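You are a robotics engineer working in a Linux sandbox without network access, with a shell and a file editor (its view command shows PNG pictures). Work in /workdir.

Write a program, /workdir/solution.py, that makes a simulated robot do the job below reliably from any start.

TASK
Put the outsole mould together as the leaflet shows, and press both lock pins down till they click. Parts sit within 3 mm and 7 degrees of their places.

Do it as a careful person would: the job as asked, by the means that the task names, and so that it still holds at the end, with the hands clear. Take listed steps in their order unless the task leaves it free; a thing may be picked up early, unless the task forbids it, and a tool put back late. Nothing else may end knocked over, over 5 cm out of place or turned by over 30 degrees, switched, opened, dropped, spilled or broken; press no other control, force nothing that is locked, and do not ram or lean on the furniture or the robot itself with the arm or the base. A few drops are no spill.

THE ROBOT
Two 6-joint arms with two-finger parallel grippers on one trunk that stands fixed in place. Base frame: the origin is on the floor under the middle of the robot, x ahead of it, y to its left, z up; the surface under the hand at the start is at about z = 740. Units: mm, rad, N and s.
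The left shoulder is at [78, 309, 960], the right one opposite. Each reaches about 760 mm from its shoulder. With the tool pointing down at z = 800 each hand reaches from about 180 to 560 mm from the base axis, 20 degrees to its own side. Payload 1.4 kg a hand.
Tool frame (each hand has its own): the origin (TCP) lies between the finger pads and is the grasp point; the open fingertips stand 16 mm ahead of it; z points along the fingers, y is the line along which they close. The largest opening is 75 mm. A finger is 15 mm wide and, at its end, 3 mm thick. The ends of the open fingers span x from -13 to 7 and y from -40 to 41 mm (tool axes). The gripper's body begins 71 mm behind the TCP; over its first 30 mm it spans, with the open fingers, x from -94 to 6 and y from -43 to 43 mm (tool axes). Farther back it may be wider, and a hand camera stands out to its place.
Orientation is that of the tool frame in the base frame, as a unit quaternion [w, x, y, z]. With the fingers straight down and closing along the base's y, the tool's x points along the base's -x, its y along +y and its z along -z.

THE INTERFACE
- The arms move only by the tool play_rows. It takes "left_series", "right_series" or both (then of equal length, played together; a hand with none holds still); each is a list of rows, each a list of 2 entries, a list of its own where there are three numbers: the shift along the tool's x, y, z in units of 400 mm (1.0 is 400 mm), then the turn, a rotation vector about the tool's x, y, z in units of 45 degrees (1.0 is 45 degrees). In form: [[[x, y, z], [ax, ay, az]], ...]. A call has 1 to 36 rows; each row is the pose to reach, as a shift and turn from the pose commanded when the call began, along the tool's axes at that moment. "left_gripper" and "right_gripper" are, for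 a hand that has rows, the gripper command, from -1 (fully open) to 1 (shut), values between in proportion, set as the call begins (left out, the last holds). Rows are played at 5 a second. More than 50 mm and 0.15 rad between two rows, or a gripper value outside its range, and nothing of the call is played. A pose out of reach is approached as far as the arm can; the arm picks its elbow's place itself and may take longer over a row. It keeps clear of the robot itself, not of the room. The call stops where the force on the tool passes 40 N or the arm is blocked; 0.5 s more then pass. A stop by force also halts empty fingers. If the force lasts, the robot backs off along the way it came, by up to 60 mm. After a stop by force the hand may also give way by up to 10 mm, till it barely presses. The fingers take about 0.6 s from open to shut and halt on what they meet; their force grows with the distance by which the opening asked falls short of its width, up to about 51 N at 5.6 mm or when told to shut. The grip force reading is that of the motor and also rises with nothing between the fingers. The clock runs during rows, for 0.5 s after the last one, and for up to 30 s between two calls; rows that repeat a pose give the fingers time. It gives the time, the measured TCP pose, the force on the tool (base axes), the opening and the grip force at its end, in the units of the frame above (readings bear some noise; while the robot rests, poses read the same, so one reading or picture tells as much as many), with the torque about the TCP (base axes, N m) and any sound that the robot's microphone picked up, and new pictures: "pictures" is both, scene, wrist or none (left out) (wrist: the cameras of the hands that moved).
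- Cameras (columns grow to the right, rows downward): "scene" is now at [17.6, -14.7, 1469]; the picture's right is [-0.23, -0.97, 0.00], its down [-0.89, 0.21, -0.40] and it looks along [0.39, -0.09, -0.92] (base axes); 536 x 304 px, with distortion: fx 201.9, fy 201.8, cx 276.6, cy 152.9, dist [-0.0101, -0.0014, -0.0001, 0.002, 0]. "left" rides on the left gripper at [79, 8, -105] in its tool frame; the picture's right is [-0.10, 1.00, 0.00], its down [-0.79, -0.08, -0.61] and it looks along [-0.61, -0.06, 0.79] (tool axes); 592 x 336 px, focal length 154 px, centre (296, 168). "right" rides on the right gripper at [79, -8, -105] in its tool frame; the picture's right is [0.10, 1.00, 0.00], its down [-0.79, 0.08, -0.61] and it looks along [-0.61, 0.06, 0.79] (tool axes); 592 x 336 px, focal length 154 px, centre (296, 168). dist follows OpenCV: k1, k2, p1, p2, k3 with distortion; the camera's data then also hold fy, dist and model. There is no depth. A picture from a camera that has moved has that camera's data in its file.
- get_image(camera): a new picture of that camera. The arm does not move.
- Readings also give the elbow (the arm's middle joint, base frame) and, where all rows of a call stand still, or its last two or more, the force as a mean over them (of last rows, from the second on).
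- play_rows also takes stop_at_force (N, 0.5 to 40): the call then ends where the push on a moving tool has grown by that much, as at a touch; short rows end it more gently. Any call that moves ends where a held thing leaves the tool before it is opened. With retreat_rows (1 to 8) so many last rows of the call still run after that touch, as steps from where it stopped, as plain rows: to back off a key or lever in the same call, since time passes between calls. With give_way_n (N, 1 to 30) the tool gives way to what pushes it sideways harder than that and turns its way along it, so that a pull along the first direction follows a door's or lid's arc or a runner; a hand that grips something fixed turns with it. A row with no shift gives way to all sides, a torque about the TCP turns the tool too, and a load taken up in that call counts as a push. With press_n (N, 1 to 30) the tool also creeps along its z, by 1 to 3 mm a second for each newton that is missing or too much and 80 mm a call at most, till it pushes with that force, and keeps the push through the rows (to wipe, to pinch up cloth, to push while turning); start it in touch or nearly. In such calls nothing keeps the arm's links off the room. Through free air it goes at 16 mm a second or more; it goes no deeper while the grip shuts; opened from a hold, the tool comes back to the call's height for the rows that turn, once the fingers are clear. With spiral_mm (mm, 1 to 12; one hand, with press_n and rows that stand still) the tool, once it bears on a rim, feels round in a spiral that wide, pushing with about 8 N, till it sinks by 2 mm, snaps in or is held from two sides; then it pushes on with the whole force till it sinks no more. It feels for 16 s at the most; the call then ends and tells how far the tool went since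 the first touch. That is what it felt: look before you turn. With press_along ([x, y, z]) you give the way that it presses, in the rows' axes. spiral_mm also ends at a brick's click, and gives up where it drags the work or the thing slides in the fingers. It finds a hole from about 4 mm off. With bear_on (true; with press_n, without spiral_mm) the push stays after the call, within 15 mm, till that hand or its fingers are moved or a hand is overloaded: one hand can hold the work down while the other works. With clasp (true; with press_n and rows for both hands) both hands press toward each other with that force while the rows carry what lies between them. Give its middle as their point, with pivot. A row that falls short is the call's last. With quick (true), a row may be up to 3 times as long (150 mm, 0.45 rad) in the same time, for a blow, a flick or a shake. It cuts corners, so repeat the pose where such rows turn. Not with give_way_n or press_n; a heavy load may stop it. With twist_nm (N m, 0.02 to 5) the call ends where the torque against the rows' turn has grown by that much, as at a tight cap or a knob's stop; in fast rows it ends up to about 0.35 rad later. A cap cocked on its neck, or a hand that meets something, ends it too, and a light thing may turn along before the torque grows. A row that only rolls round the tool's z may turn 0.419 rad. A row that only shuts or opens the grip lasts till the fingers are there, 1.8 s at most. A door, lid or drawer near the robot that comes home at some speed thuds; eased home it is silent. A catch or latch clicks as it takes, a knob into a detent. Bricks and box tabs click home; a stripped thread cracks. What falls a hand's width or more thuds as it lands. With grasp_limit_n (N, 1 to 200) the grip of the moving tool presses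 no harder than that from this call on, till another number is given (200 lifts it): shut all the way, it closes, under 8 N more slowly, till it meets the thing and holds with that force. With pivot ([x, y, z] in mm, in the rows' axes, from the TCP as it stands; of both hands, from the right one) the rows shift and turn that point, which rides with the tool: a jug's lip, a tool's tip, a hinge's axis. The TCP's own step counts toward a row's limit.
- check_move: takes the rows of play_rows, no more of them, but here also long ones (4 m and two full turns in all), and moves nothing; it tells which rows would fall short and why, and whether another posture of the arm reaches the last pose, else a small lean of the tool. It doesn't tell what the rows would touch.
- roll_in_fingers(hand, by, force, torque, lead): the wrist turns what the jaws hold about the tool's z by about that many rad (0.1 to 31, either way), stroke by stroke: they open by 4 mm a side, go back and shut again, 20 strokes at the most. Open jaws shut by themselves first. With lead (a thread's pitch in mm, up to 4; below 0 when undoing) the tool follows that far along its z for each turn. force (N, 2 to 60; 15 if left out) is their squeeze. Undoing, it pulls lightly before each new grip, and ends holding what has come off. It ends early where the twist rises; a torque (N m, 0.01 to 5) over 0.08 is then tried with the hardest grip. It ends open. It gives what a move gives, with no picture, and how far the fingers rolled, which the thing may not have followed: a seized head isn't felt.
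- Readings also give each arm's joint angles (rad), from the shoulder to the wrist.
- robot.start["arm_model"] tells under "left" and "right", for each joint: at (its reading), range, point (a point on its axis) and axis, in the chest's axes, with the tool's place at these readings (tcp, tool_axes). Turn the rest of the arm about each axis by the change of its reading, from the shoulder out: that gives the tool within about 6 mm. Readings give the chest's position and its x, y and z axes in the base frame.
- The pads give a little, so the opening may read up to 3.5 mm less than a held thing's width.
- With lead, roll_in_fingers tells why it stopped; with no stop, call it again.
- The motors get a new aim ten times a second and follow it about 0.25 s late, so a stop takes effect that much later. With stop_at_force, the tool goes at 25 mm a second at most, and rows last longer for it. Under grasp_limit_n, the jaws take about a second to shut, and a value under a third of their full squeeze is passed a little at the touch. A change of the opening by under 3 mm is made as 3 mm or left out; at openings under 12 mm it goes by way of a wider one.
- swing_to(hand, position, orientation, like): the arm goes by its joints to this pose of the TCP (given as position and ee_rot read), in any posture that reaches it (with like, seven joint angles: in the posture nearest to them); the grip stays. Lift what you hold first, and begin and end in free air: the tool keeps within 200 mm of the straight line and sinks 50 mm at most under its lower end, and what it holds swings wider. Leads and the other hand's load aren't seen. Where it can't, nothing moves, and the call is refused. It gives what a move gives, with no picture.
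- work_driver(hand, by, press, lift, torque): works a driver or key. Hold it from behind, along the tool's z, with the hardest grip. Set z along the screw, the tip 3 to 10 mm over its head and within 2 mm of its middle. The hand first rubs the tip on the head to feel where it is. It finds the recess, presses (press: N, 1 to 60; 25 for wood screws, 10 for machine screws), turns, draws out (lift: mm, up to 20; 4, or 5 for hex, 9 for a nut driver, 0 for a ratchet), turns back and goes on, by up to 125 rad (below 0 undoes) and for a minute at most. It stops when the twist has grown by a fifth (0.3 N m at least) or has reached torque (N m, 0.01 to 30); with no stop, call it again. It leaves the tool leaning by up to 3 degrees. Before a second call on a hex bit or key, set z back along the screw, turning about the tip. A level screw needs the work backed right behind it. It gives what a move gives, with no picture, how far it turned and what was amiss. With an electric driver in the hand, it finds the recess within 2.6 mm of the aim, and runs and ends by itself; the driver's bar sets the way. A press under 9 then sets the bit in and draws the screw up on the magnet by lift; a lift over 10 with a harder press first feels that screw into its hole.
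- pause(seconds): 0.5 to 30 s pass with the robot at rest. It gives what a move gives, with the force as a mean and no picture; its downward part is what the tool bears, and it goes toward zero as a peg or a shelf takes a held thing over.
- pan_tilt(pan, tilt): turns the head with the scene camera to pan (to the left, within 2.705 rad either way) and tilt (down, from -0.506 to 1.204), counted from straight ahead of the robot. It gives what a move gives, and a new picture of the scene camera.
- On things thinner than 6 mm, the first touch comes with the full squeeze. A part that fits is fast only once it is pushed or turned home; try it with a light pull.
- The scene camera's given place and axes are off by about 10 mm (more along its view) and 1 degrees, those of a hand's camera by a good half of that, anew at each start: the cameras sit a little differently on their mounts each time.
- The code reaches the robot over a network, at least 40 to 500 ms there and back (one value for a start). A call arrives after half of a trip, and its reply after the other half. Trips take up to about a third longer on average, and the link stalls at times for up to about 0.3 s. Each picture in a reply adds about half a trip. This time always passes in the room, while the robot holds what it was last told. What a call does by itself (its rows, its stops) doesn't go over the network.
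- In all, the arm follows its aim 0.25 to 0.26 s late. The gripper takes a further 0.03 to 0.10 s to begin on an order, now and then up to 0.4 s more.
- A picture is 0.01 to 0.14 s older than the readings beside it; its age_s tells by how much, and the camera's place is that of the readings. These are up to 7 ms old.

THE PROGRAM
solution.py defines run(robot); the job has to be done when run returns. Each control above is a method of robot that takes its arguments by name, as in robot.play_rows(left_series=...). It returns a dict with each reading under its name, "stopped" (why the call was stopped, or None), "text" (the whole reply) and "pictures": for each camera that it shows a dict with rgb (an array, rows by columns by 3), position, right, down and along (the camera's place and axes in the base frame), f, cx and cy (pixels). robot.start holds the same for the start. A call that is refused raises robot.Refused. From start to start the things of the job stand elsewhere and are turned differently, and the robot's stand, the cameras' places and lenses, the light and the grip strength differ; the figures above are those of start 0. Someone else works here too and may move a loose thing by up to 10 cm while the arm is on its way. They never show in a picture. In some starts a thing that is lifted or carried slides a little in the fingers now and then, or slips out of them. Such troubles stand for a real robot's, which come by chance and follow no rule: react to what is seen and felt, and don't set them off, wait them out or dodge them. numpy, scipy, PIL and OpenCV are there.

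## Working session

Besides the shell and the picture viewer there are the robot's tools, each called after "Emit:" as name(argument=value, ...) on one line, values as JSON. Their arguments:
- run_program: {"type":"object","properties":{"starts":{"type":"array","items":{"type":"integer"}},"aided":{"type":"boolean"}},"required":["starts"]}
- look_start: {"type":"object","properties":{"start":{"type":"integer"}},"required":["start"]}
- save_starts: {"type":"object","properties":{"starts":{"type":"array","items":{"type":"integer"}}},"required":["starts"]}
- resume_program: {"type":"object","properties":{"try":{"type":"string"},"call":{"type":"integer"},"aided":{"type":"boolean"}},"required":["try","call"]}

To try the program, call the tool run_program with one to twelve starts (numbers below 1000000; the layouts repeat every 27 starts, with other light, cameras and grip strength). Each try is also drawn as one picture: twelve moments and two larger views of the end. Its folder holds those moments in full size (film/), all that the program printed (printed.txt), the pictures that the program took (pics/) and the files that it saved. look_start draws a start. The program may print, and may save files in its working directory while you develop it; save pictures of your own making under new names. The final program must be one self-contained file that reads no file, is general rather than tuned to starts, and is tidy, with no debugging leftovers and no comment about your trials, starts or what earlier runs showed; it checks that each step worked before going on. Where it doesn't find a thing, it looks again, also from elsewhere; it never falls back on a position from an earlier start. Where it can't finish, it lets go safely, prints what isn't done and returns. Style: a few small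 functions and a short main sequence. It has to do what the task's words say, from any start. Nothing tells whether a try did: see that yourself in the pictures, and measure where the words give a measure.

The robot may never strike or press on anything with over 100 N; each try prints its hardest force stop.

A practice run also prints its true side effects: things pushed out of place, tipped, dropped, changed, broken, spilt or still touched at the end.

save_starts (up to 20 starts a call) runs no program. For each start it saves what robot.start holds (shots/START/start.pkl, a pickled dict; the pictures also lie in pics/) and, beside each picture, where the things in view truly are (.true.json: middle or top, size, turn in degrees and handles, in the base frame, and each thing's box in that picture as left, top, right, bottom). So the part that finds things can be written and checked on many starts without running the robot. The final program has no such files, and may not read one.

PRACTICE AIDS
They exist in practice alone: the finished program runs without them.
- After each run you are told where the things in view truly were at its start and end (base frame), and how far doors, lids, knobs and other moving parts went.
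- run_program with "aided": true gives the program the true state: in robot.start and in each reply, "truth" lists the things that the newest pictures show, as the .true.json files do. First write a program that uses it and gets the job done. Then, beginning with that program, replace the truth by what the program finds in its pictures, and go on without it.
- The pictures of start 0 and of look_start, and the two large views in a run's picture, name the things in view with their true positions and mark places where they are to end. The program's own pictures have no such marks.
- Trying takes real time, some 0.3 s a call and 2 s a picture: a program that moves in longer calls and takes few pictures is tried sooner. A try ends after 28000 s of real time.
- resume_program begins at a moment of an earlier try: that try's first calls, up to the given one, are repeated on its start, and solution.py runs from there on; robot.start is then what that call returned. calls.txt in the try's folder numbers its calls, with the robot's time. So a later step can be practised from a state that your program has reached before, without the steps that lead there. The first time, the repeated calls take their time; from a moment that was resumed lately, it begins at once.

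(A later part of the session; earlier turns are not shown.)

```bash
cd /workdir; cat src/50_arm.py src/60_cell.py
```

```text
# ---------------------------------------------------------------- moving an arm

STICKING = np.array([4, 16, 13, 10, 7, 5]) / 1000
STIFFNESS = np.array([80, 80, 80, 10, 10, 10]) * 1000
LEVERS = np.array([450, 450, 350, 240, 170, 100])
OPEN, EMPTY = 75, 1.5
FINGERTIP = np.array([7, 0, 16])
HAND_BALLS = np.array([(0, 0, 0, 20), (-15, 0, -35, 45), (-44, 0, -90, 68), (60, 0, -105, 35), (-44, 0, -160, 55)])


class Arm(ArmModel):
    """Moves an arm in its joints' terms, leading each joint by what its friction holds back."""

    def __init__(self, robot, name):
        super().__init__(name, robot.start)
        self.robot, self.aim, self.heard, self.failures = robot, self.angles, '', []
        self.leads = np.array([-STICKING, STICKING])
        self.rest = np.array([0.6 * self.side, 0, 0.3, 1.2, 0, 0])

    def solve(self, tools):
        """The joint readings at which the tool truly has these poses."""
        angles = joint_angles(inverse(self.root()) @ tools)
        return angles - self.bias(angles if angles.ndim == 1 else self.angles)

    def bearing(self, point):
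        """The heading from the shoulder to a point."""
        return math.atan2(*(point - self.root()[:3, 3])[1::-1])

    def nearest(self, tool):
        return np.clip(self.solve(tool), JOINT_LOW + 0.03, JOINT_HIGH - 0.03)

    def strain(self, tools):
        """How awkward these poses are for the arm, or how like one that failed; infinite out of reach."""
        angles = self.solve(tools)
        room = np.minimum(angles - JOINT_LOW, JOINT_HIGH - angles)
        stretch = np.maximum(-0.3 - angles[..., 2], 0) / 0.25
        cost = (0.1 / np.maximum(room, 0.01)).sum(-1) + 0.7 * np.square(angles[..., 4:]).sum(-1) + stretch ** 2
        cost += sum(10 * np.exp(-np.square(angles - failure).sum(-1) / 0.15) for failure in self.failures)
        return np.where(room.min(-1) > 0.07, cost, np.inf)

    def balls(self, angles):
        """Rows of middle and radius of balls that take in the hand and the forearm."""
        tool, _, pivots = chain(angles)
        middles = np.vstack([moved(tool, HAND_BALLS[:, :3]), np.linspace(pivots[2], pivots[3], 5)])
        return np.c_[moved(self.root(), middles), np.r_[HAND_BALLS[:, 3], np.full(5, 50)]]

    def gap(self, angles):
        """The room that these joint angles leave to the other arm."""
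        mine, theirs = self.balls(angles)[:, None], self.other.balls(self.other.angles)
        return (norm((mine - theirs)[..., :3], axis=2) - (mine + theirs)[..., 3]).min()

    def play(self, aims, width=None, **options):
        """Plays rows through these joint aims."""
        aims = [aim for start, end in zip([self.aim, *aims], aims) for aim in self.sweep(start, end)]
        while len(aims) > 36:
            self.play(aims[:36], width)
            aims = aims[36:]
        start = inverse(chain(self.aim)[0])
        steps = [start @ chain(aim)[0] for aim in aims]
        options[self.name + '_series'] = [[list(step[:3, 3] / 400), list(rotation_vector(step[:3, :3]) / (45 * DEG))]
                                          for step in steps]
        if width is not None:
            options[self.name + '_gripper'] = float(np.clip(1 - 2 * width / OPEN, -1, 1))
        try:
            reply = self.robot.play_rows(**options)
        except self.robot.Refused as refusal:
            raise Trouble(f'the {self.name} arm refused a move: {refusal}') from None
        self.read(reply)
        self.heard += str(reply.get('heard', ''))
        self.aim = self.angles if reply['stopped'] else np.array(aims[-1])
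        if reply['stopped'] or 'out of reach' in reply['text']:
            self.settle_aim()
            if reply['stopped'] or np.abs(self.angles - aims[-1]).max() > 0.04:
                raise Trouble(f"the {self.name} arm fell short: {reply['stopped'] or 'out of reach'}")
        if self.load and self.width < EMPTY:
            raise Trouble(f'the {self.load.name} slipped out of the fingers')
        return reply

    def settle_aim(self):
        """Makes the pose at which the arm stands its commanded pose."""
        tool = self.shoulder @ chain(self.angles)[0]
        turn = np.roll(Rotation.from_matrix(tool[:3, :3]).as_quat(), 1)
        with contextlib.suppress(self.robot.Refused):
            reply = self.robot.swing_to(hand=self.name, position=list(tool[:3, 3]), orientation=list(turn))
            self.aim = self.angles
            self.read(reply)

    def sweep(self, start, end, step=35):
        """Joint aims that lead evenly from start to end."""
        poses = [chain(angles)[0] for angles in np.linspace(start, end, 5)]
        twists = np.array([twist_between(a, b) for a, b in zip(poses, poses[1:])])
        count = 4 * max(norm(twists[:, :3], axis=1).max() / step, norm(twists[:, 3:], axis=1).max() / 0.12)
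        return list(np.linspace(start, end, int(count) + 2)[1:])

    def line(self, start, end, step):
        """Joint aims that keep the tool on the straight line between two poses."""
        twist = twist_between(start, end)
        count = int(max(norm(twist[:3]) / step, norm(twist[3:]) / 0.07)) + 1
        return [self.nearest(nudged(start, twist * (k + 1) / count)) for k in range(count)]

    def loading(self, angles, force, point):
        """How far the aims must lead the joints for a point of the hand to exert this force."""
        push = force @ self.root()[:3, :3]
        return np.r_[push, np.cross(chain(angles)[0][:3, :3] @ point, push)] @ jacobian(angles) / STIFFNESS

    def led(self, path):
        """The aims that lead each joint along a path against its friction and the load, and the share of each lead."""
        def carrying(angles):
            return self.loading(angles, self.load.weight * UP, self.load.pose[:3, 3]) if self.load else 0

        low, high = self.leads
        share, aims = np.clip((self.aim - self.angles - carrying(self.angles) - low) / (high - low), 0, 1), []
        for last, angles in zip([self.angles, *path], path):
            share = np.clip(share + (angles - last) * LEVERS, 0, 1)
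            aims.append(angles + carrying(angles) + low + share * (high - low))
        return aims, share

    def follow(self, path, width=None):
        """Moves along a path through free air and learns the leads from what is missing at its end."""
        aims, share = self.led(path + path[-1:])
        self.play(aims, width)
        missing = path[-1] - self.angles
        if np.abs(missing).max() < 0.025:
            self.leads += 0.3 * np.clip(missing, -0.01, 0.01) * [share == 0, share == 1]
            self.leads = np.clip(self.leads, np.outer((-2, 0.1), STICKING), np.outer((-0.1, 2), STICKING))

    def glide(self, tool, step=8):
        self.follow(self.line(self.tool(), tool, step))

    def creep(self, tool, push, tolerances):
        """Brings the load to its place in a tool pose in small steps, over it first and then down; gives what is left.

        Where it is held up, it pushes harder and harder until it has reached the given push.
        """
        def way(to):
            return (to @ self.load.pose - self.load.where())[:3, 3]

        force, nearest = np.zeros(3), norm(way(tool) / tolerances)
        for _ in range(24):
            if norm(way(tool) / tolerances) < 1 or norm(force) > push:
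                break
            step = raised(tool, max(-way(tool)[2] - 2, 0))
            self.urge([(step, force, 1)] * 2)
            if norm(way(tool) / tolerances) < nearest - 0.6 / min(tolerances):
                force, nearest = force / 2, norm(way(tool) / tolerances)
            else:
                force = force + push / 5.5 * unit(way(step))
        left = way(tool)
        self.settle_aim()
        return left

    def urge(self, steps):
        """Goes through steps of (tool pose, force, rows), loading the joints so that the load or fingertip pushes thus."""
        path, loads, start, before = [], [], self.tool(), np.zeros(3)
        point = self.load.pose[:3, 3] if self.load else FINGERTIP
        for tool, force, rows in steps:
            for share in np.arange(1, rows + 1) / rows:
                path.append(self.nearest(nudged(start, twist_between(start, tool) * share)))
                loads.append(self.loading(path[-1], before + (force - before) * share, point))
            start, before = tool, force
        return self.play(list(np.add(self.led(path)[0], loads)))

    def grip(self, width):
        self.play([self.aim] * 5, width)

    def squeeze(self):
        """Shuts the fingers gently before it shuts them hard, as a blow can fling a tapering part away."""
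        self.settle_aim()
        for limit, rows in ((15, 7), (200, 3)):
            self.play([self.aim] * rows, 0, grasp_limit_n=limit)


# ---------------------------------------------------------------- keeping clear of things

@functools.lru_cache(maxsize=None)
def gripper_points(width):
    """Rows of a point on the hand, in the tool's frame, and the room that it needs."""
    points = []
    for z in (16, 13, 9, 4, -3, -11, -22, -34, -45, -56):
        back = np.interp(z, (-56, -34, 13, 16), (-55, -42.6, -12.8, -8))
        thick = np.interp(z, (-50, -11, 14), (24, 7.4, 3.1))
        room = np.interp(z, (-56, 13), (6, 1))
        for x in np.linspace(back, 7, int((7 - back) / 8) + 2):
            points += [(x, side * (width / 2 + y), z, room) for side in (-1, 1) for y in (0, thick)]
    points += [(x, y, z, 8) for x in np.linspace(-94, 6, 8) for y in np.linspace(-43, 43, 7) for z in (-71, -101)]
    points += [(x, y, -105, 24) for x in (25, 50, 79) for y in (-14, 14)]
    return np.array(points + [(-44, 0, -135, 50), (-44, 0, -175, 60)])


def clearance(points, room, things):
    """The least spare room between these points and the table or any of the things."""
    least = (points[..., 2] - room).min()
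    room = np.broadcast_to(room, points.shape[:-1])
    for thing in things:
        local = moved(inverse(thing.pose), points)
        near = (np.abs(local - thing.middle) < thing.extent + room[..., None] + 25).all(-1)
        if near.any():
            least = min(least, *((prism.distance(local[near]) - room[near]).min() for prism in thing.prisms))
    return least


def hand_clearance(tools, widths, things):
    points = np.vstack([gripper_points(round(width)) for width in widths])
    return clearance(np.array([moved(tool, points[:, :3]) for tool in tools]), points[:, 3], things)


# ---------------------------------------------------------------- looking and finding

LOOSE = {'green': ['heel', 'arch', 'ball', 'toe'], 'pale': ['frame', 'lid'], 'brown': ['stocked rack', 'filler'],
         'yellow': ['stamp', 'bush'], 'red': ['lock pin'], 'copper': ['vent'], 'steel': ['guide pin']}
SURVEY = [(-300, -80), (-400, -170), (-380, 100), (-200, 110), (-100, -170),
          (220, -140), (380, -50), (280, 110), (70, 68), (-70, 68)]
ON_TABLE = np.array([3, 3, 0.2, 0.003, 0.003, 0.08])
IN_RACK = np.array([2, 2, 0.5, 0.01, 0.01, 0])
ABOUT = np.array([1, 1, 1, 1.5 * DEG, 1.5 * DEG, 1 * DEG])
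ON_A_PART = np.array([3, 3, 2.5, 0.12, 0.12, 0.08])


def looking(point, distance, yaw, pitch):
    """The tool's pose and the camera's place for a look at a point just beyond the fingers."""
    axes = hand_axes(yaw, pitch)
    eye = point - axes @ (-0.29, 0, 0.956) * distance
    return pose(eye - axes @ (79, 0, -105), axes), eye


class Cell(World):
    """The robot at the table: it travels, looks and finds the parts."""

    def __init__(self, robot):
        super().__init__([Arm(robot, 'right'), Arm(robot, 'left')])
        self.arm, self.watchers, self.eyes, self.leads = self.arms[0], [], [], []
        self.missing = [*LOOSE['green'], *LOOSE['pale'], *LOOSE['brown'], 'stamp', 'lock pin', 'lock pin']
        self.fallen, self.suspects = set(), set()
        self.add('next workplace', pose((-645, 0, 0)), np.zeros(6))

    def named(self, name):
        return [thing for thing in self.things if thing.name == name]

    def standing(self, but=None):
        return [thing for thing in self.things if not thing.holder and thing is not but]

    def obstacles(self, arm):
        load = arm.other.load
        return self.standing() + ([Thing(load.name, load.where())] if load else [])

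    def path_clearance(self, arm, path, width):
        tools = [arm.root() @ chain(angles + arm.bias(arm.angles))[0] for angles in path]
        needed = min(15, arm.gap(arm.angles) - 5)
        least = min(hand_clearance(tools, {width, arm.width}, self.obstacles(arm)),
                    *(tool[2, 3] - 50 for tool in tools), *(arm.gap(angles) - needed for angles in path))
        if arm.load:
            points = np.array([moved(tool @ arm.load.pose, arm.load.corners[::3]) for tool in tools])
            least = min(least, clearance(points, np.array(3), self.standing()))
        return least

    def travel(self, arm, tool, width=None):
        """Takes a hand to a pose, after the other hand has made room."""
        self.park(arm.other)
        self.arm, self.watchers = arm, []
        self.route(arm, tool, width)

    def route(self, arm, tool, width=None):
        """Goes up, across and down to a pose, no higher than is needed to keep clear of everything."""
        start, routes = arm.tool(), []
        for height, pull in itertools.product((0, 20, 45, 75, 110, 150), (0, 0.3, 0.7)):
            level = max(start[2, 3], tool[2, 3]) + height
            above = [raised(end, level - end[2, 3]) for end in (start, tool)]
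            first, last = (arm.nearest(end) for end in above)
            middle = (first + last) / 2
            middle[1:4] += pull * (arm.rest - middle)[1:4]
            path = [first] + arm.sweep(first, middle, 12) + arm.sweep(middle, last, 12)
            routes.append((self.path_clearance(arm, path, width or arm.width), above, first, middle, last))
            if routes[-1][0] > 22:
                break
        room, above, first, middle, last = max(routes, key=lambda route: route[0] - route[1][0][2, 3] / 50)
        if room < 0:
            raise Trouble(f'the {arm.name} hand has no free way')
        arm.follow([*arm.line(start, above[0], 20), first, *arm.sweep(first, middle), *arm.sweep(middle, last), last,
                    last, *arm.line(above[1], tool, 12)], width)

    def park(self, arm):
        if norm(arm.angles - arm.rest) > 0.1:
            self.route(arm, arm.tool(arm.rest))

    def picture(self, arm):
        reply = arm.play([arm.aim], pictures='wrist')
        self.age(arm)
        return View(arm, reply['pictures'][arm.name])

    def look(self, arm, view=None):
        """Takes a picture and fits to it all that is known and near."""
        view = view or self.picture(arm)
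        things = [thing for thing in self.things if thing.prisms[0].tone
                  and norm(thing.where()[:3, 3] - view.camera[:3, 3]) < 300 + 2 * thing.extent[0]]
        view.shares = dict.fromkeys(self.things, -1)
        if things:
            shares, kept = self.observe(view, things, least=0.62)
            if not kept:
                self.doubt((arm, 'wobble'), 3 * ARM_ERRORS['wobble'])
                shares, _ = self.observe(view, things)
            view.shares.update(zip(things, shares))
        for thing, share in view.shares.items():
            if share > 0.5:
                self.suspects.discard(thing)
            elif 0 <= share < 0.15:
                self.suspects.add(thing)
        return view

    def reconsider(self, view, thing, where):
        """Takes a thing to stand at another pose if that fits the picture better."""
        before = thing.pose, self.covariance.copy()
        thing.pose = where
        self.doubt(thing, ABOUT, afresh=True)
        (share,), kept = self.observe(view, [thing], least=max(view.shares[thing] + 0.1, 0.3))
        if kept:
            view.shares[thing] = share
        else:
            thing.pose, self.covariance = before

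    def look_at(self, point, distance, arms=None):
        """Looks at a point from the best place near this distance, and not from where it did lately."""
        point, options = np.array(point, float), []
        for arm in arms or self.arms:
            for turn, pitch, farther in itertools.product((0, -25, 25, -55, 55), range(-30, 51, 10), (0, 40, 100, 180)):
                tool, eye = looking(point, distance + farther, arm.bearing(point) + turn * DEG, pitch * DEG)
                again = sum(max(0.8 - norm(unit(eye - point) - unit(before - point)), 0)
                            for before, aim in self.eyes[-12:] if norm(point - aim) < 30)
                cost = farther / 50 + ((pitch + 10) / 35) ** 2 + (arm is not self.arm) + 6 * again
                options.append((cost + arm.strain(tool), arm, tool, eye))
        round_it = point + np.array([(0, 0, 0), (22, 0, -6), (-22, 0, -6), (0, 22, -6), (0, -22, -6)])
        others = [thing for thing in self.standing() if clearance(point[None] * (1, 1, 0) + 15 * UP, np.zeros(1), [thing]) > 0]
        options = [(cost + hidden(round_it, eye, others) @ (6, 1, 1, 1, 1), arm, tool, eye)
                   for cost, arm, tool, eye in sorted(options, key=lambda option: option[0])[:120] if cost < np.inf]
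        for _, arm, tool, eye in sorted(options, key=lambda option: option[0]):
            if hand_clearance([tool], {OPEN}, self.standing()) > 12:
                self.eyes.append((eye, point))
                self.travel(arm, tool, OPEN)
                return self.look(arm)
        raise Trouble('no hand can look there')

    def watch(self, arm):
        """Sends the other hand to look at this one's load from the side, until one of them travels."""
        watcher, point, options = arm.other, arm.load.where()[:3, 3], []
        if self.watchers:
            return
        for distance, turn, pitch in itertools.product(range(230, 351, 30), range(-40, 41, 10), range(20, 61, 10)):
            tool = looking(point, distance, watcher.bearing(point) + turn * DEG, pitch * DEG)[0]
            cost = watcher.strain(tool) + 12 * (tool[:3, 1] @ arm.tool()[:3, 1]) ** 2 - 6 * tool[2, 2] + distance / 15
            if cost < np.inf:
                room = min(hand_clearance([tool], {0}, self.obstacles(watcher)), watcher.gap(watcher.solve(tool)) - 10)
                options.append((cost + max(32 - room, 0), tool))
        for _, tool in sorted(options, key=lambda option: option[0])[:3]:
            with contextlib.suppress(Trouble):
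                self.route(watcher, tool, 0)
                self.watchers = [watcher]
                return
        self.park(watcher)

    def find_mould(self, arm):
        """Finds the fixed base and learns the arm's errors from a few views of it."""
        for aside in (0, 60, -60):
            self.travel(arm, pose((-40 * arm.side + aside, -100, 240), hand_axes((90 - 15 * arm.side) * DEG, 15 * DEG)))
            view = self.picture(arm)
            if self.find_fingers(view) > 0.5 and self.find_base(view):
                break
        else:
            raise Trouble(f'the {arm.name} camera does not find the base')
        views = []
        for x, y, z, yaw, pitch in ((20, -100, 190, 15, 40), (100, -70, 150, -15, 20), (110, -130, 130, 55, 25),
                                    (40, -110, 120, 0, 30)):
            tool = pose((-arm.side * x, y, z), hand_axes((90 - arm.side * yaw) * DEG, pitch * DEG))
            if arm.strain(tool) < np.inf:
                self.travel(arm, tool)
                views.append(self.picture(arm))
                self.observe(views[-1], [self.base, None])
        return views

    def find_leaflet(self, views):
        turns = np.arange(-24, 25) * DEG
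        score, foot = views[0].search('leaflet foot', pose((0, 160, 0)), (0, 160), 160, turns, [self.base], views[1:])[0]
        if score < 0.1:
            raise Trouble('the leaflet is not to be seen')
        self.add('leaflet', foot @ pose(axes=rot_x(75 * DEG)), np.zeros(6))

    def get_ready(self):
        """Finds the mould with each hand, what stands in the way, and the parts."""
        right, left = self.arms
        views = self.find_mould(right)
        self.add('robot', right.root() @ inverse(right.shoulder), np.zeros(6))
        self.find_leaflet(views + self.find_mould(left))
        self.survey(self.missing)

    def recognise(self, view, names, spot, radius):
        """The name and pose of the part that fits best near the spot, if any does."""
        fits = [(1.05, None, None)]
        for name in set(names):
            for rest in rests(name)[:1 + (name in self.fallen)]:
                turns = [0] if name in ROUND and rest[2, 2] > 0.5 else np.arange(0, 360, 5) * DEG
                matches = view.search(name, pose(spot) @ rest, spot, radius, turns, self.standing())
                for _ in range(4):
                    if matches and matches[0][0] > 0.15:
                        score, where = matches[0]
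                        thing = self.add(name, where, ON_A_PART if spot[2] else ON_TABLE)
                        fits.append((min(0.25 + score / 2, 0.65) + self.observe(view, [thing], least=2)[0][0], name, where))
                        self.remove(thing)
                        matches = [match for match in matches if norm(twist_between(where, match[1])[3:]) > 0.6]
        return max(fits, key=lambda fit: fit[0])[1:]

    def forget(self, thing):
        """Counts a part as missing, to be looked for first where it was."""
        self.note(moved(thing.where(), thing.middle)[:2], [thing.name], 300 if thing.extent[0] > 100 else 160)
        self.missing.append(thing.name)
        self.remove(thing)

    def note(self, spot, names, distance):
        self.leads.append({'spot': spot, 'names': names, 'distance': distance, 'looks': 0})

    def rack_places(self, name):
        depth = 20 if name == 'guide pin' else 7
        return [self.named('rack')[0].pose @ pose((x, 0, RACK_TOP - depth)) for x in RACK_SEATS.get(name, ())]

    def stock_rack(self, view, where):
        """Expects the small parts in the rack's seats; the rack counts as found only if the bush is seen there."""
        things = [self.add('rack', where, ON_TABLE)]
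        self.observe(view, things)
        things += [self.add(name, place, IN_RACK) for name in RACK_SEATS for place in self.rack_places(name)]
        if self.observe(view, self.named('bush'))[0][0] < 0.45:
            self.missing.append('stocked rack')
            for thing in things:
                self.remove(thing)

    def ground(self, view, spot):
        """The point on top of a thing, or on the table, on which a part lies that appears at this spot."""
        for height in range(LID_TOP, 0, -1):
            point = np.c_[view.shadow(np.array([(*spot, 8)]), height + 8), height]
            if clearance(point - 0.5 * UP, np.zeros(1), self.standing()) < 0:
                return point[0]
        return np.r_[spot, 0]

    def follow_blobs(self, view, aim):
        """Recognises the missing things that are near enough in this view, and notes the rest for a closer look."""
        for tone, kinds in LOOSE.items():
            blobs = view.blobs(tone, self.standing()) if set(kinds) & set(self.missing) else []
            for area, spot in sorted(blobs, key=lambda blob: -blob[0]):
                names = [name for name in kinds if (name in self.missing or tone == 'green')
                         and 0.25 < area / cv2.contourArea(np.float32(SHAPES[name][0].outline)) < 12]
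                if clearance(np.array([(*spot, 9)]), np.array(8), self.standing()) < 0:
                    names = [name for name in names if name in self.fallen]
                if not set(names) & set(self.missing):
                    continue
                large = area > 2500 and tone != 'green'
                ground = self.ground(view, spot) if set(names) & self.fallen else np.r_[spot, 0]
                spot = ground[:2]
                near = norm(ground - view.camera[:3, 3]) < (380 if large else 230) or norm(spot - aim) < 25
                name, where = self.recognise(view, names, ground, 60 if large else 16) if near else (None, None)
                if name in self.missing:
                    self.missing.remove(name)
                    if name == 'stocked rack':
                        self.stock_rack(view, where)
                    else:
                        self.observe(view, [self.add(name, where, ON_A_PART if ground[2] else ON_TABLE)])
                if (not name or name in self.missing) and all(norm(spot - lead['spot']) > 25 for lead in self.leads):
                    self.note(spot, names, 300 if large else 160)

    def survey(self, wanted):
        """Looks over the table until none of the wanted parts is missing; tells whether that came about."""
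        spots = list(SURVEY)
        for _ in range(50):
            if not set(wanted) & set(self.missing):
                break
            leads = [lead for lead in self.leads if lead['looks'] < (2 if spots else 3) and set(lead['names']) & set(self.missing) & set(wanted)
                     and (lead['distance'] > 200 or self.named('rack'))
                     and all(norm(lead['spot'] - moved(thing.pose, thing.middle)[:2]) > 20 for thing in self.standing())]
            if leads:
                lead = min(leads, key=lambda lead: 1000 * lead['looks'] + norm(lead['spot'] - self.arm.tool()[:2, 3]))
                lead['looks'] += 1
                spot, distance = lead['spot'], lead['distance']
            elif spots:
                spot, distance = np.array(spots.pop(0)), 280
            else:
                break
            try:
                self.follow_blobs(self.look_at((*spot, 12), distance), spot)
            except Trouble:
                continue
        self.leads = []
        return not set(wanted) & set(self.missing)
```

```bash
cd /workdir; cat src/70_plan.py; cat dev/hook.py; cat dry.py
```

```text
# ---------------------------------------------------------------- choosing a grip

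FINGER_CORNERS = np.array([(7, 0, 16), (-8, 0, 16), (-12.8, 0, 13), (-42.6, 0, -34)])
HANDLES = {'heel': (0, 1), 'lid': (1,), 'lock pin': (0, 1)}
PAD = np.array([0, 0, 12])
ROD_PADS = ((1, 0, 13), (-4, 0, 12), (-1, 0, 9.5), (-7, 0, 13.5), (4, 0, 13.5))
Grips = collections.namedtuple('Grips', 'tools widths costs')
Hold = collections.namedtuple('Hold', 'cost arm grip width opening start goal seat')


def closing_lines(prism, askew):
    """Middle, heading, width and cost of the lines along which the fingers meet two opposite faces."""
    loops = [prism.outline] + [hole for hole in prism.holes if np.ptp(hole) > 30]
    starts, ends = np.vstack(loops), np.vstack([np.roll(loop, -1, 0) for loop in loops])
    moments = cv2.moments(np.float32(prism.outline))
    centre = np.array([moments['m10'], moments['m01']]) / moments['m00']
    for yaw, offset in itertools.product(np.arange(0, 180, 5) * DEG, (0, -4, 4, -10, 10, -18, 18, -26, 26)):
        ahead, across = rot_z(yaw)[:2, :2].T
        before, after = (starts - centre) @ ahead - offset, (ends - centre) @ ahead - offset
        k = (before > 0) != (after > 0)
        points = starts[k] + (ends - starts)[k] * (before[k] / (before - after)[k])[:, None]
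        slants = np.arctan((ends - starts)[k] @ across / (after - before)[k]) / DEG
        order = np.argsort(points @ across)
        for first, second in {(0, 1), (len(order) - 2, len(order) - 1), (0, len(order) - 1)} if k.any() else ():
            pair = order[[first, second]]
            middle, width = points[pair].mean(0), norm(np.diff(points[pair], axis=0))
            if np.abs(slants[pair]).max() < 16 and abs(slants[pair].mean()) < askew and width < 64:
                yield middle, yaw, width, np.square(slants[pair] / 10).sum() + norm(middle - centre) / 15


@functools.lru_cache(maxsize=None)
def grips(name):
    """All the ways to hold a part, as poses of the tool in its frame."""
    found = []
    for prism in [SHAPES[name][k] for k in HANDLES.get(name, (0,))]:
        lines = closing_lines(prism, 16 if name in PLATE_X else 3)
        lines = [((0, 0), 0, 2 * prism.outline[0, 0], 0)] if name in ROUND else lines
        overlaps = [overlap for overlap in (6.5, 8.3, 10.5, 14, 18) if overlap < prism.top - prism.bottom - 1.5][-3:]
        for (middle, yaw, width, cost), pitch in itertools.product(lines, np.arange(-45, 56, 5) * DEG):
            for turn, overlap in itertools.product((0,) if name in ROUND else (0, math.pi), overlaps):
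                axes = hand_axes(yaw + turn, pitch)
                corners = FINGER_CORNERS @ axes.T
                place = np.r_[middle - (axes @ (-1, 0, 16 - overlap / 2))[:2], prism.top - overlap - corners[:, 2].min()]
                found.append((pose(place, axes), width, cost + 15 / overlap))
        if name in ROUND:
            heights = np.arange(max((prism.bottom + prism.top) / 2, prism.top - 12), prism.bottom + 5, -12)
            for pitch, pad in itertools.product(np.arange(40, 141, 5) * DEG, ROD_PADS):
                for axes, height in itertools.product((hand_axes(0, pitch), hand_axes(0, -pitch)), heights):
                    cost = 2 + pad[2] / 5 + (SHAPES[name][0].top - height) / 30
                    found.append((pose(UP * height - axes @ pad, axes), lines[0][2], cost))
    return Grips(*(np.array(column) for column in zip(*found)))


class Site:
    """What it costs each arm to hold a thing at one place, for each grip and each stance that it allows.

    A round part allows any turn about its axis. A lying rod may also be taken askew, as the pads swivel
    it into line. Collisions are looked for only when a stance is about to be chosen.
    """

    def __init__(self, cell, thing, where, seat=None):
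        self.arms, self.grips, self.seat = cell.arms, grips(thing.name), seat
        self.obstacles, self.checked = cell.standing(but=thing) + [Thing(thing.name, where)], set()
        spins = np.arange(0, 360, 15) * DEG if thing.name in ROUND else [0]
        self.tools = np.array([where @ pose(axes=rot_z(spin)) for spin in spins]) @ self.grips.tools[:, None]
        lying = abs(where[2, 2]) < 0.3
        swivels = np.array([0, -20, 20, -40, 40] if lying and where is thing.pose else [0]) * DEG
        self.tools = np.hstack([swivelled(self.tools, swivel) for swivel in swivels])
        swivel, width = np.abs(np.repeat(swivels, len(spins))), self.grips.widths[:, None]
        self.openings = width / np.cos(swivel) + 18 * np.tan(swivel) + (6 if seat and seat.on != 'lid' else 12)
        pitch = np.arctan2(-self.tools[..., 2, 0], -self.tools[..., 2, 2]) / DEG
        tilt = np.abs(self.tools[..., 2, 1])
        usable = (tilt < (0.55 if lying else 0.15)) & (np.abs(pitch - 5) < 62) & ((swivel == 0) | (width < 12))
        if seat and seat.name == 'lock pin':
            usable &= pitch > 0
        awkward = (pitch / 30) ** 2 + (tilt / 0.2) ** 2 + 3 * (swivel > 0) + (swivel / 0.35) ** 2
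        self.costs = np.full((len(self.arms), *usable.shape), np.inf)
        for costs, arm in zip(self.costs, self.arms):
            above = raised(self.tools[usable], 10 + (seat.entry if seat else 15))
            costs[usable] = np.maximum(arm.strain(self.tools[usable]), arm.strain(above)) + awkward[usable]
        self.least = self.costs.min(2)

    def stance(self, arm, grip):
        """The thing's pose as it lies in the fingers in the best stance, and the opening that this takes."""
        best = self.costs[arm, grip].argmin()
        return self.tools[grip, best] @ inverse(self.grips.tools[grip]), self.openings[grip, best]

    def is_free(self, arm, grip):
        best = self.costs[arm, grip].argmin()
        if (grip, best) not in self.checked:
            self.checked.add((grip, best))
            tools = [raised(self.tools[grip, best], height) for height in (0, 10, 20, 35)]
            if (hand_clearance(tools, {self.openings[grip, best]}, self.obstacles) < 0
                    or hand_clearance(tools[:1], {self.grips.widths[grip] - 1}, self.obstacles[:-1]) < 0):
                self.costs[:, grip, best] = np.inf
                self.least[:, grip] = self.costs[:, grip].min(1)
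        return self.costs[arm, grip, best] < np.inf

    def cheapest(self, onward):
        """The free arm and grip that cost least here and onward, and that cost."""
        while True:
            costs = self.least + onward
            arm, grip = np.unravel_index(costs.argmin(), costs.shape)
            if costs[arm, grip] == np.inf or self.is_free(arm, grip):
                return arm, grip, costs[arm, grip]


def swivelled(tools, angle):
    """The tool poses turned about the upright line through their pads."""
    pads, turned = tools[..., :3, 3] + tools[..., :3, :3] @ PAD, pose(axes=rot_z(angle)) @ tools
    turned[..., :3, 3] += pads - pads @ rot_z(angle).T
    return turned


def first_hold(start, stopovers, goal):
    """The first hold on the cheapest way from start to goal by two stopovers at most, or None."""
    sites = [goal, *stopovers]
    while True:
        holding = np.array([site.least for site in sites])
        left, onward = np.r_[0, np.full(len(stopovers), np.inf)], []
        for _ in range(3 if stopovers else 1):
            onward.append(holding + start.grips.costs + left[:, None, None])
            left = np.minimum(left, (holding + onward[-1].min(0)).min((1, 2)) + 1)
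        here, holds = start, []
        for costs in reversed(onward):
            arm, grip, cost = here.cheapest(costs.min(0))
            there = sites[costs[:, arm, grip].argmin()]
            if cost == np.inf and here is start:
                return None
            if cost == np.inf or not there.is_free(arm, grip):
                break
            pick_up, opening = here.stance(arm, grip)
            holds.append(Hold(cost, start.arms[arm], start.grips.tools[grip], start.grips.widths[grip], opening,
                              pick_up, there.stance(arm, grip)[0], there.seat))
            here = there
            if here is goal:
                return holds[0]


def side_room(points, things):
    """How far the points keep from the things when seen from above, up to 25 mm."""
    flat = points * (1, 1, 0) + 8 * UP
    return min(25, *(prism.distance(moved(inverse(thing.pose), flat)).min() for thing in things for prism in thing.prisms))


def free_spots(cell, thing, rest):
    """Poses in which the thing could be put down on the table, resting thus and with room round it."""
    for x, y, turn in itertools.product(range(-280, 281, 70), (-205, -160, -110, -40), np.arange(0, 360, 30) * DEG):
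        where = pose((x, y, 0), rot_z(turn)) @ rest
        corners = moved(where, thing.corners)
        if turn and thing.name in ROUND and rest[2, 2] > 0.5 or corners[:, 1].min() < TABLE_FRONT + 5:
            continue
        if side_room(corners, cell.standing(thing)) > 19:
            yield where


def shifts(cell, thing):
    """The shifts that take a part past its neighbours; first those after which it is easiest to pick up."""
    def room(shift):
        return side_room(moved(thing.pose, thing.corners) + shift, cell.standing(thing))

    def cost(shift):
        where = pose(shift) @ thing.pose
        reach = min(norm((moved(where, thing.middle) - arm.root()[:3, 3])[:2]) for arm in cell.arms)
        return min(Site(cell, thing, where).cheapest(0)[2], 30) + max(reach - 560, 0) / 3 - room(shift)

    ways = [rot_z(turn) @ (60, 0, 0) for turn in np.arange(0, 360, 20) * DEG]
    return sorted((shift for shift in ways if thing.pose[1, 3] + shift[1] > TABLE_FRONT + 30
                   and min(room(shift * share) for share in (0.3, 0.6, 1)) > 0), key=cost)


def best_stroke(cell, thing):
    """The arm, the shift, and the first and last pose of the tool for dragging a part.

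    A rod would roll from under the fingertips, so they reach over it, at its thinnest part if they can.
    """
    rod = thing.name in ROUND and thing.pose[2, 2] < 0.5
    for shift in shifts(cell, thing):
        options = []
        for rank, prism in enumerate(thing.prisms[::-1] if rod else thing.prisms):
            corners = moved(thing.pose, corner_points([prism]))
            tip = corners[corners[:, 2] > corners[:, 2].max() - 0.5].mean(0) - 10 * rod * unit(shift)
            for arm, turn, pitch, rise, roll in itertools.product(cell.arms, range(-20, 21, 10), range(0, 66, 5), (0, 12), (-90, 90)):
                axes = [hand_axes(arm.bearing(tip) + turn * DEG, lean * DEG) @ rot_z(roll * DEG)
                        for lean in (pitch, pitch - rise / 2, pitch - rise)]
                tools = np.array([pose(tip + shift * k / 2 - axes[k] @ (0, 0, 16), axes[k]) for k in range(3)])
                strain = arm.strain(np.array([raised(tools[0], 25), *tools])).max()
                options.append((strain + pitch / 10 + rise / 10 + 5 * rank, arm, tools))
        for cost, arm, tools in sorted(options, key=lambda option: option[0]):
            if (cost < np.inf and hand_clearance(raised(tools, -3), {0}, cell.standing(thing)) > 0
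                    and hand_clearance([raised(tools[0], 4)], {0}, [thing]) > 0):
                return arm, shift, tools[0], tools[2]
    raise Trouble(f'no hand can reach the {thing.name}')


# ======== development harness
import builtins, pickle, sys, time, traceback
np.set_printoptions(precision=2, suppress=True, linewidth=200)
_out = open('out.txt', 'w')
LOG = []
import re
def dbg(*a): builtins.print(f'[{len(LOG)}]', re.sub(r'(?<=[\[ ]) +','',' '.join(map(str,a))), file=_out, flush=True)
KEYS=set()
class Tap:
    def __init__(s, robot): s._r = robot; s.start = robot.start; s.Refused = robot.Refused; s.last = robot.start
    def __getattr__(s, name):
        f = getattr(s._r, name)
        def call(**kw):
            try: o = f(**kw)
            except s.Refused as e:
                LOG.append((name, kw, {'refused': str(e)})); dbg('REFUSED', name, e); raise
            LOG.append((name, kw, o)); s.last = o
            if o.get('stopped'): dbg('STOPPED', o['stopped'][:150])
            for line in o['text'].split('\n'):
                if name!='check_move' and re.search('heard|reach',line): dbg('SOUND',line[:150])
            return o
        return call
NAMES={'heel tread plate':'heel','arch tread plate':'arch','ball tread plate':'ball','toe tread plate':'toe','size stamp':'stamp','heel filler':'filler','mould frame':'frame','mould lid':'lid','guide pin':'guide pin','air vent':'vent','pouring bush':'bush','lock pin':'lock pin'}
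TAP=[]
def all_truth():
    for o in [TAP[0].start]+[l[2] for l in LOG]:
        t=o.get('truth') or []
        yield from (t['things'] if isinstance(t,dict) else t)
BASE=[]
def base_centre():
    if BASE: return BASE[0]
    for t in all_truth():
        if t['name']=='pouring bush': return np.array([t['centre'][0]+104,t['centre'][1]-324.7,740])
def truth_of(thing):
    B=base_centre(); m=moved(thing.where(),thing.middle)
    if B is None: return ''
    t=TAP[0].last.get('truth') or []
    c=[(rot_z(90*DEG)@(t['centre']-B),t) for t in (t['things'] if isinstance(t,dict) else t) if NAMES.get(t['name'])==thing.name]
    if not c: return ''
    p,t=min(c,key=lambda x:norm(x[0]-m)); return f"true err {np.round(m-p,1)} yaw {t['yaw']+90:.0f} tilt {t['tilt']}"
def show(thing):
    w=thing.where(); return f"{thing.name} {np.round(w[:3,3],1)} yaw {heading(w)/DEG:.1f} up {np.round(w[:2,2]/DEG,1)} {truth_of(thing)}"
def drawview(world,view,things,scale=2,gain=1.2):
    im=cv2.resize(np.clip(view.rgb[...,::-1]*gain,0,255).astype(np.uint8),None,fx=scale,fy=scale,interpolation=cv2.INTER_CUBIC)
    for t in things:
        rows,tones=world.visible_edges(view,t) if t.prisms[0].tone else ([],0)
        if t.name=='leaflet':
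            for x,y in view.pixels(moved(t.pose,t.corners[len(t.corners)//2:])): cv2.circle(im,(int(x*scale),int(y*scale)),1,(255,0,0),-1)
        if not len(rows): continue
        px=view.pixels(rows[:,0]); r,n,o,c,s=world.measure(view,t,world.covariance,0)
        for (x,y),oo,cc in zip(px,o,c):
            cv2.circle(im,(int(((x+.5)*scale-.5)*16),int(((y+.5)*scale-.5)*16)),12,(0,255,0) if cc>.3 and abs(oo)<1 else (0,0,255),-1,cv2.LINE_AA,4)
    return im
def wrap(cls,name):
    def deco(f):
        old=getattr(cls,name); setattr(cls,name,lambda s,*a,**k:f(old,s,*a,**k))
    return deco
@wrap(Cell,'look')
def _(old,s,arm,*a,**k):
    E={k:x.copy() for k,x in arm.errors.items()}; v=old(s,arm,*a,**k); E,arm.errors=arm.errors,E; T=arm.tool(); arm.errors=E; e=twist_between(T,arm.tool())
    dbg('look',arm.name[0],np.round(arm.tool()[:3,3]),'inn',np.round(e[:3],1),' '.join(f'{t.name[:3]}{g*100:.0f}' for t,g in v.shares.items() if g>=0),f'q3 {arm.angles[2]:.1f} |',rel(arm) if arm.load else rel(arm.other) if arm.other.load else '')
    cv2.imwrite(f'o{len(LOG):04d}.jpg',drawview(s,v,s.things)); return v
@wrap(Cell,'recognise')
def _(old,s,view,names,spot,radius,*x):
    o2=s.observe; R=[]
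    def obs(v,th,*a,**k): g=o2(v,th,*a,**k); R.append(f'{th[0].name}@{heading(th[0].pose)/DEG:.0f}:{g[0][0]:.2f}'); return g
    s.observe=obs
    try: n,w=old(s,view,names,spot,radius,*x)
    finally: del s.observe
    dbg('  recognise',np.round(spot),' '.join(sorted(R,key=lambda r:-float(r.split(':')[1]))[:3]),'->',n and show(Thing(n,w))); return n,w
SNAP={}
@wrap(Cell,'picture')
def _(old,s,arm):
    v=old(s,arm)
    SNAP[len(LOG)]=dict(arm=arm.name,cov=np.float32(s.covariance),things=[(t.name,t.pose.copy(),t.holder and t.holder.name) for t in s.things],
        arms={a.name:dict(errors={k:e.copy() for k,e in a.errors.items()},angles=a.angles,direction=a.direction,width=a.width,table_hue=a.table_hue,table_light=getattr(a,'table_light',None)) for a in s.arms})
    return v
_init=Trouble.__init__
def _tinit(s,*a): _init(s,*a); dbg('TROUBLE',*a)
Trouble.__init__=_tinit
def rel(arm):
    t=arm.load
    return f"{t.name} {np.round(t.where()[:3,3],1)} up {np.round(t.where()[:2,2]/DEG,1)} yaw {heading(t.where())/DEG:.1f} {truth_of(t).split(' yaw')[0][5:]}" if t else f"T {np.round(arm.tool()[:3,3],1)}"
WATCH=[]
def watch():
    t=TAP[0].last.get('truth') or []; B=base_centre(); out=''
    for x in (t['things'] if isinstance(t,dict) else t) if WATCH else ():
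        n=NAMES.get(x['name']); p=rot_z(90*DEG)@(x['centre']-B)
        if n in('vent','guide pin','lock pin') and p[2]>30 and abs(p[1])<40 and p[0]*WATCH[0]>0 and abs(p[0])<150:
            out+=f"{n[0].upper()}({p[0]:.0f},{p[1]:.0f},{p[2]-30*(n=='lock pin'):.0f})t{x['tilt']}"+(f"y{x['yaw']:.0f} " if n=='vent' else ' ')
    return out
def force(arm): return np.round(rot_z(90*DEG)@TAP[0].last[arm.name+'_wrist_force'],1)
@wrap(Arm,'glide')
def _(old,s,tool,*a,**k):
    r=old(s,tool,*a,**k); e=twist_between(tool,s.tool()); dbg('  glide err',np.round(e[:3],1),np.round(e[3:]/DEG,1),'F',force(s),rel(s)); return r
@wrap(Arm,'grip')
def _(old,s,w,**k):
    T=s.tool(); r=old(s,w,**k); dbg('  grip',round(w,1),'moved',np.round(s.tool()[:3,3]-T[:3,3],1),'w',s.width,rel(s),'leads',np.int32(s.leads.ravel()*1000)); return r
@wrap(Arm,'squeeze')
def _(old,s):
    T=s.tool(); old(s); dbg('  grip 0 moved',np.round(s.tool()[:3,3]-T[:3,3],1),'w',s.width,rel(s))
CHUNK=[0]
@wrap(Arm,'urge')
def _(old,s,steps,*a,**k):
    if CHUNK[0]:
        def play(aims,**kk):
            del s.play
            for i in range(0,len(aims),CHUNK[0]):
                r=s.play(aims[i:i+CHUNK[0]],**kk); dbg('     .',i+CHUNK[0],'F',force(s),rel(s))
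            return r
        s.play=play
    r=old(s,steps,*a,**k)
    if QUIET[0]: QUIET.append('%.1f,%.1f,%.0f'%(*(s.load.where()-steps[-1][0]@s.load.pose)[:2,3],s.load.where()[2,3])+(f'F{norm(steps[-1][1]):.1f}' if norm(steps[-1][1])>.5 else '')); return r
    e=twist_between(steps[-1][0],s.tool()); dbg('  urge  lag',np.round(e[:3],1),np.round(e[3:]/DEG,1),'F',force(s),rel(s),watch()); return r
KIN=[]
@wrap(Arm,'read')
def _(old,s,r):
    old(s,r); KIN.append((len(LOG),s.name,getattr(s,'aim',s.angles).copy(),s.angles.copy(),np.r_[r[s.name+'_wrist_force'],r[s.name+'_torque']],r.get(s.name+'_mean force'),r['t']))
def pitch_of(T): return round(math.atan2(-T[2,0],-T[2,2])/DEG)
def desc(h): return '-' if not h else f'{h.arm.name[0]} c{h.cost:.1f} w{h.width:.0f} p{pitch_of(h.start@h.grip)}/{pitch_of(h.goal@h.grip)} y{heading(-h.start@h.grip)/DEG:.0f}/{heading(-h.goal@h.grip)/DEG:.0f}'
def state(s):
    return dict(v2=1,cov=s.covariance.copy(),things=[(t.name,t.pose.copy(),t.holder and t.holder.name) for t in s.things],arm=s.arm.name,missing=list(s.missing),fallen=set(s.fallen),origin=s.origin,base=base_centre(),
      locked=[SEATS.index(k) for k in s.locked],fitted=[(SEATS.index(k),s.things.index(t)) for k,t in s.fitted.items()],
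      arms={a.name:{k:v for k,v in pickle.loads(pickle.dumps({k:v for k,v in a.__dict__.items() if k not in('robot','load','other')})).items()} for a in s.arms})
def restore(robot,S):
    c=Fitter(robot); A={a.name:a for a in c.arms}
    for t in list(c.things): c.remove(t)
    for name,where,h in S['things']:
        t=c.add(name,where.copy(),np.zeros(6)); t.holder=A.get(h)
        if h: A[h].load=t
    c.locked={SEATS[i] for i in S.get('locked',())}; c.origin=S.get('origin')
    c.base=c.things[0]; c.covariance=S['cov']; c.arm=A[S['arm']]; c.missing=S['missing']; c.fallen=S.get('fallen',set()); BASE.extend([S['base']] if S.get('base') is not None else []); c.fitted={SEATS[i if 'v2' in S else {10:11,11:12,12:10}.get(i,i)]:c.things[j] for i,j in S['fitted']}
    for h,d in S['arms'].items(): A[h].__dict__.update(d)
    if not c.named('robot'): c.add('robot',c.arms[0].root()@inverse(c.arms[0].shoulder),np.zeros(6))
    return c
CHECK={}
@wrap(Fitter,'fit')
def _(old,s,seat):
    CHECK[SEATS.index(seat)]=(len(LOG),state(s)); dbg('=====',SEATS.index(seat),seat.name,'t',TAP[0].last['t']); old(s,seat); dbg('===== done',show(s.fitted[seat]))
@wrap(Fitter,'plan')
def _(old,s,thing,seat):
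    t0=time.time(); h=old(s,thing,seat)
    if not h: dbg('== no plan',show(thing)); return h
    dbg('== plan',show(thing),'|',desc(h),f'o{h.opening:.0f} tilt{(h.start@h.grip)[2,1]:.2f}','->',h.seat and h.seat.name,np.round(h.goal[:3,3]),f'{time.time()-t0:.1f}s'); return h
@wrap(Fitter,'feel_in')
def _(old,s,arm,seat,goal,way,lean,aside,w):
    dbg('== feel',seat.name,np.round(way[:2],1),round(lean/DEG),aside,'goal',np.round(s.place_of(seat)[:3,3],1)); old(s,arm,seat,goal,way,lean,aside,w)
@wrap(Fitter,'sink')
def _(old,s,*a):
    r=old(s,*a); dbg('== sunk',r,np.round(a[0].load.where()[:3,3]-a[2][:3,3],1),truth_of(a[0].load)); return r
@wrap(Fitter,'check_load')
def _(old,s,arm,*a):
    p=arm.load.pose.copy(); old(s,arm,*a); e=twist_between(p,arm.load.pose)
    if norm(e[:3])>1.5 or norm(e[3:])>2*DEG: dbg('== slid',np.round(e[:3],1),np.round(e[3:]/DEG,1),rel(arm))
@wrap(Fitter,'drag')
def _(old,s,thing):
    CHECK['drag',len(LOG)]=(len(LOG),state(s)); dbg('== drag',show(thing)); old(s,thing); dbg('== dragged',show(thing))
@wrap(Fitter,'recover')
def _(old,s):
    dbg('== recover',s.arm.width); old(s)
@wrap(Fitter,'press')
def _(old,s,pin):
    CHECK['press',len(s.locked)]=(len(LOG),state(s)); WATCH[:]=[pin.pose[0,3]]; dbg('== press',show(pin)); r=old(s,pin); dbg('== pressed',r,show(pin),watch()); WATCH[:]=[]; return r
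@wrap(Fitter,'is_seated')
def _(old,s,thing,seat):
    r=old(s,thing,seat); dbg('== seated',r,show(thing)); return r
real_run=run
@wrap(Fitter,'steer')
def _(old,s,arm,*a):
    old(s,arm,*a); dbg('== steered',rel(arm),watch())
@wrap(Fitter,'thread')
def _(old,s,arm,seat,stance):
    WATCH[:]=[seat.place[0]]; CHECK['thread',SEATS.index(seat)]=(len(LOG),state(s)); dbg('== thread')
    try: old(s,arm,seat,stance); dbg('== caught',rel(arm),watch())
    finally: WATCH[:]=[]
QUIET=[0]
@wrap(Arm,'creep')
def _(old,s,tool,push,tol):
    n=len(LOG); QUIET[:]=[1]
    try: r=old(s,tool,push,tol)
    finally: trace=QUIET[1:]; QUIET[:]=[0]
    dbg('  creep',len(LOG)-n,np.round(-r,1),rel(s),watch(),' '.join(trace)); return r
@wrap(Fitter,'watch')
def _(old,s,arm):
    old(s,arm); dbg('== watch',[(np.round(w.tool()[:3,3]),round(w.gap(w.angles)),round(norm((w.tool()@w.mount())[:3,3]-arm.load.where()[:3,3])),round(math.acos(abs(w.tool()[:3,1]@arm.tool()[:3,1]))/DEG),pitch_of(w.tool())) for w in s.watchers])
@wrap(Fitter,'mend')
def _(old,s):
    CHECK['mend',len(s.locked)]=(len(LOG),state(s)); dbg('===== mend'); old(s)
def run(robot):
    tap = Tap(robot)
    TAP.append(tap)
    try: main(tap)
    except Exception:
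        dbg(traceback.format_exc()[-700:]); builtins.print(traceback.format_exc()[-150:])
    finally: pickle.dump((dict(robot.start), LOG), open('log.pkl', 'wb')); pickle.dump(SNAP,open('snap.pkl','wb')); pickle.dump(KIN,open('kin.pkl','wb')); pickle.dump(CHECK,open('check.pkl','wb'))
from core import *
import json,types
NAMES={'heel tread plate':'heel','arch tread plate':'arch','ball tread plate':'ball','toe tread plate':'toe','size stamp':'stamp','heel filler':'filler','mould frame':'frame','mould lid':'lid','guide pin':'guide pin','air vent':'vent','pouring bush':'bush','lock pin':'lock pin'}
class Fake:
    Refused=KeyError
    def __init__(s,st): s.start=st
def play(s,aims,width=None,**k):
    s.aim=np.array(aims[-1]); s.angles=np.array(getattr(s,'_goal',s.aim)); s.__dict__.pop('_goal',None)
    if width is not None: s.width=width or W[0]
    return {'text':'click','stopped':None}
def follow(s,path,width=None):
    c=C[0]; tools=[s.root()@chain(a+s.bias(s.angles))[0] for a in path]
    h=hand_clearance(tools,{s.width},c.standing())
    if h<-1.5: NOTES.append(f'hit{h:.0f}')
    Q[0]=min(Q[0],min(a[2] for a in path)); s._goal=path[-1]; play(s,path,width)
def urge(s,steps):
    s._goal=s.nearest(steps[-1][0]); Q[0]=min(Q[0],s._goal[2]); return play(s,[s._goal])
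Arm.play,Arm.follow,Arm.urge=play,follow,urge; Arm.settle_aim=lambda s:None
Cell.picture=lambda s,arm:types.SimpleNamespace(arm=arm)
def creep(s,tool,push,tol): s.angles=s.aim=s.nearest(tool); Q[0]=min(Q[0],s.angles[2]); return np.zeros(3)
Arm.creep=creep
_watch=Cell.watch
def watch(s,arm):
    _watch(s,arm)
    if not s.watchers: NOTES.append('NOWATCH')
Cell.watch=watch
_thread=Fitter.thread
def thread(s,arm,seat,stance): _thread(s,arm,seat,stance); arm.angles=arm.aim=arm.nearest(s.goal_of(seat,stance)@inverse(arm.load.pose))
Fitter.thread=thread
Cell.look=lambda s,arm,view=None:types.SimpleNamespace(shares=collections.defaultdict(lambda:1),camera=arm.tool()@arm.mount())
World.doubt=lambda s,key,*a,**k:s.slots.setdefault(key,0)
def hand_over(s,thing,arm):
    tool,where=(arm or thing.holder).tool(),thing.where(); (arm or thing.holder).load=thing if arm else None
    thing.holder,thing.pose=arm,inverse(tool)@where if arm else where
World.hand_over=hand_over
W=[0];C=[None];NOTES=[];Q=[0]
def pitch(T): return round(math.atan2(-T[2,0],-T[2,2])/DEG)
_plan=Fitter.plan
def plan(s,thing,seat):
    t0=time.time(); h=_plan(s,thing,seat)
    if not h: NOTES.append(f'DRAG from {np.int32(thing.pose[:2,3])}'); return h
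    end=h.seat; W[0]=h.width-1
    NOTES.append(f"{h.arm.name[0]}{pitch(h.start@h.grip)}/{pitch(h.goal@h.grip)}c{h.cost:.0f}"+('' if end is seat else '>'+('twin' if end else str(np.int32(h.goal[:2,3]))))+(f'({time.time()-t0:.0f}s)' if time.time()-t0>5 else '')+(f' o{h.opening:.0f}w{h.width:.0f}t{(h.start@h.grip)[2,1]:.1f}' if thing.name=='lock pin' else '')); return h
Fitter.plan=plan
_put=Fitter.put_down
def put(s,arm,where): _put(s,arm,where); arm.load.pose=inverse(arm.tool())@where
Fitter.put_down=put
_sink=Fitter.sink
def sink(s,arm,seat,goal): r=_sink(s,arm,seat,goal); arm.angles=arm.aim=arm.nearest(goal@inverse(arm.load.pose)); return r
Fitter.sink=sink
_ways=Fitter.ways_in
def ways(s,*a): r=_ways(s,*a); NOTES.append('L'+'/'.join(f'{abs(l)/DEG:.0f}' for w,l in r)) if len(r)<2 or abs(r[0][1])<min(12*DEG,1.75/abs(a[1].half))-.01 else 0; return r
Fitter.ways_in=ways
Cell.reconsider=lambda *a:None
Fitter.locate=lambda s,seat:min(s.loose([seat.name]),key=lambda t:norm(t.pose[:2,3]-s.place_of(seat)[:2,3]))
_seated=Fitter.is_seated
Fitter.is_seated=lambda s,t,seat:_seated(s,t,seat) or True
def build(n):
    st=pickle.load(open(f'shots/{n}/start.pkl','rb')); T={}
    for f in glob.glob(f'shots/{n}/pics/*.true.json'):
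        for x in json.load(open(f))['things']: T[x['name'],tuple(x.get('centre',()))]=x
    T=list(T.values()); bush=[x for x in T if x['name']=='pouring bush']; 
    b=bush[0]['centre'] if bush else (lambda v:(v[0]+74,v[1]))(min(x['centre'] for x in T if x['name']=='air vent'))
    B=np.array([b[0]+104,b[1]-324.7,740]); c=Fitter(Fake(st)); C[0]=c; R=rot_z(90*DEG)
    for a in c.arms: a.errors['stand'][:2]=(R@-B)[:2]-(0,-520)
    rack=pose((-324.7,-49,0),R); c.add('rack',rack,0)
    for name,xs in RACK_SEATS.items():
        for x in xs: c.add(name,rack@pose((x,0,RACK_TOP-(20 if name=='guide pin' else 7))),0)
    for x in T:
        if x['name']=='mould leaflet': p=R@(x['centre']-B); c.add('leaflet',pose((p[0],p[1],0),rot_z((x.get('yaw',-90)+90)*DEG))@pose((0,-96,0),rot_x(75*DEG)),0)
        name=NAMES.get(x['name'])
        if name and name not in RACK_SEATS:
            p=R@(x['centre']-B); yaw=(x['yaw']+90)*DEG
            w=pose(axes=rot_z(yaw+(PINYAW if name=='lock pin' else 0)))@rests(name)[0]; t=Thing(name,w); m=moved(w,t.middle); c.add(name,pose((p[0]-m[0],p[1]-m[1],0))@w,0)
    if not c.named('leaflet'): c.add('leaflet',pose((0,200,0),rot_x(75*DEG)),0)
    return c,B
PINYAW=-90*DEG
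if __name__=='__main__':
  for n in sys.argv[2:]:
    c,B=build(n); line=[]; only=sys.argv[1]
    for seat in SEATS:
        NOTES.clear(); Q[0]=0
        if not c.loose([seat.name]):
            c.fitted[seat]=c.add(seat.name,c.place_of(seat),0); continue
        try:
            if only!='all' and seat.name not in only: raise Trouble('')
            for k in range(5):
                c.bring(seat)
                if seat in c.fitted: break
            else: raise Trouble('loop')
        except Trouble as e:
            if str(e): NOTES.append(f'**{e}**')
            t=c.arm.load or c.locate(seat); t.holder=c.arm.load=None; t.pose=c.place_of(seat); c.fitted[seat]=t; c.arm.angles=c.arm.aim=c.arm.rest
        if NOTES: line.append(f"{seat.name[:3]} {' '.join(NOTES)}"+(f' q{Q[0]:.1f}' if Q[0]<-.75 else ''))
    print(n,np.int32(B[:2]),' | '.join(line),flush=True)
```

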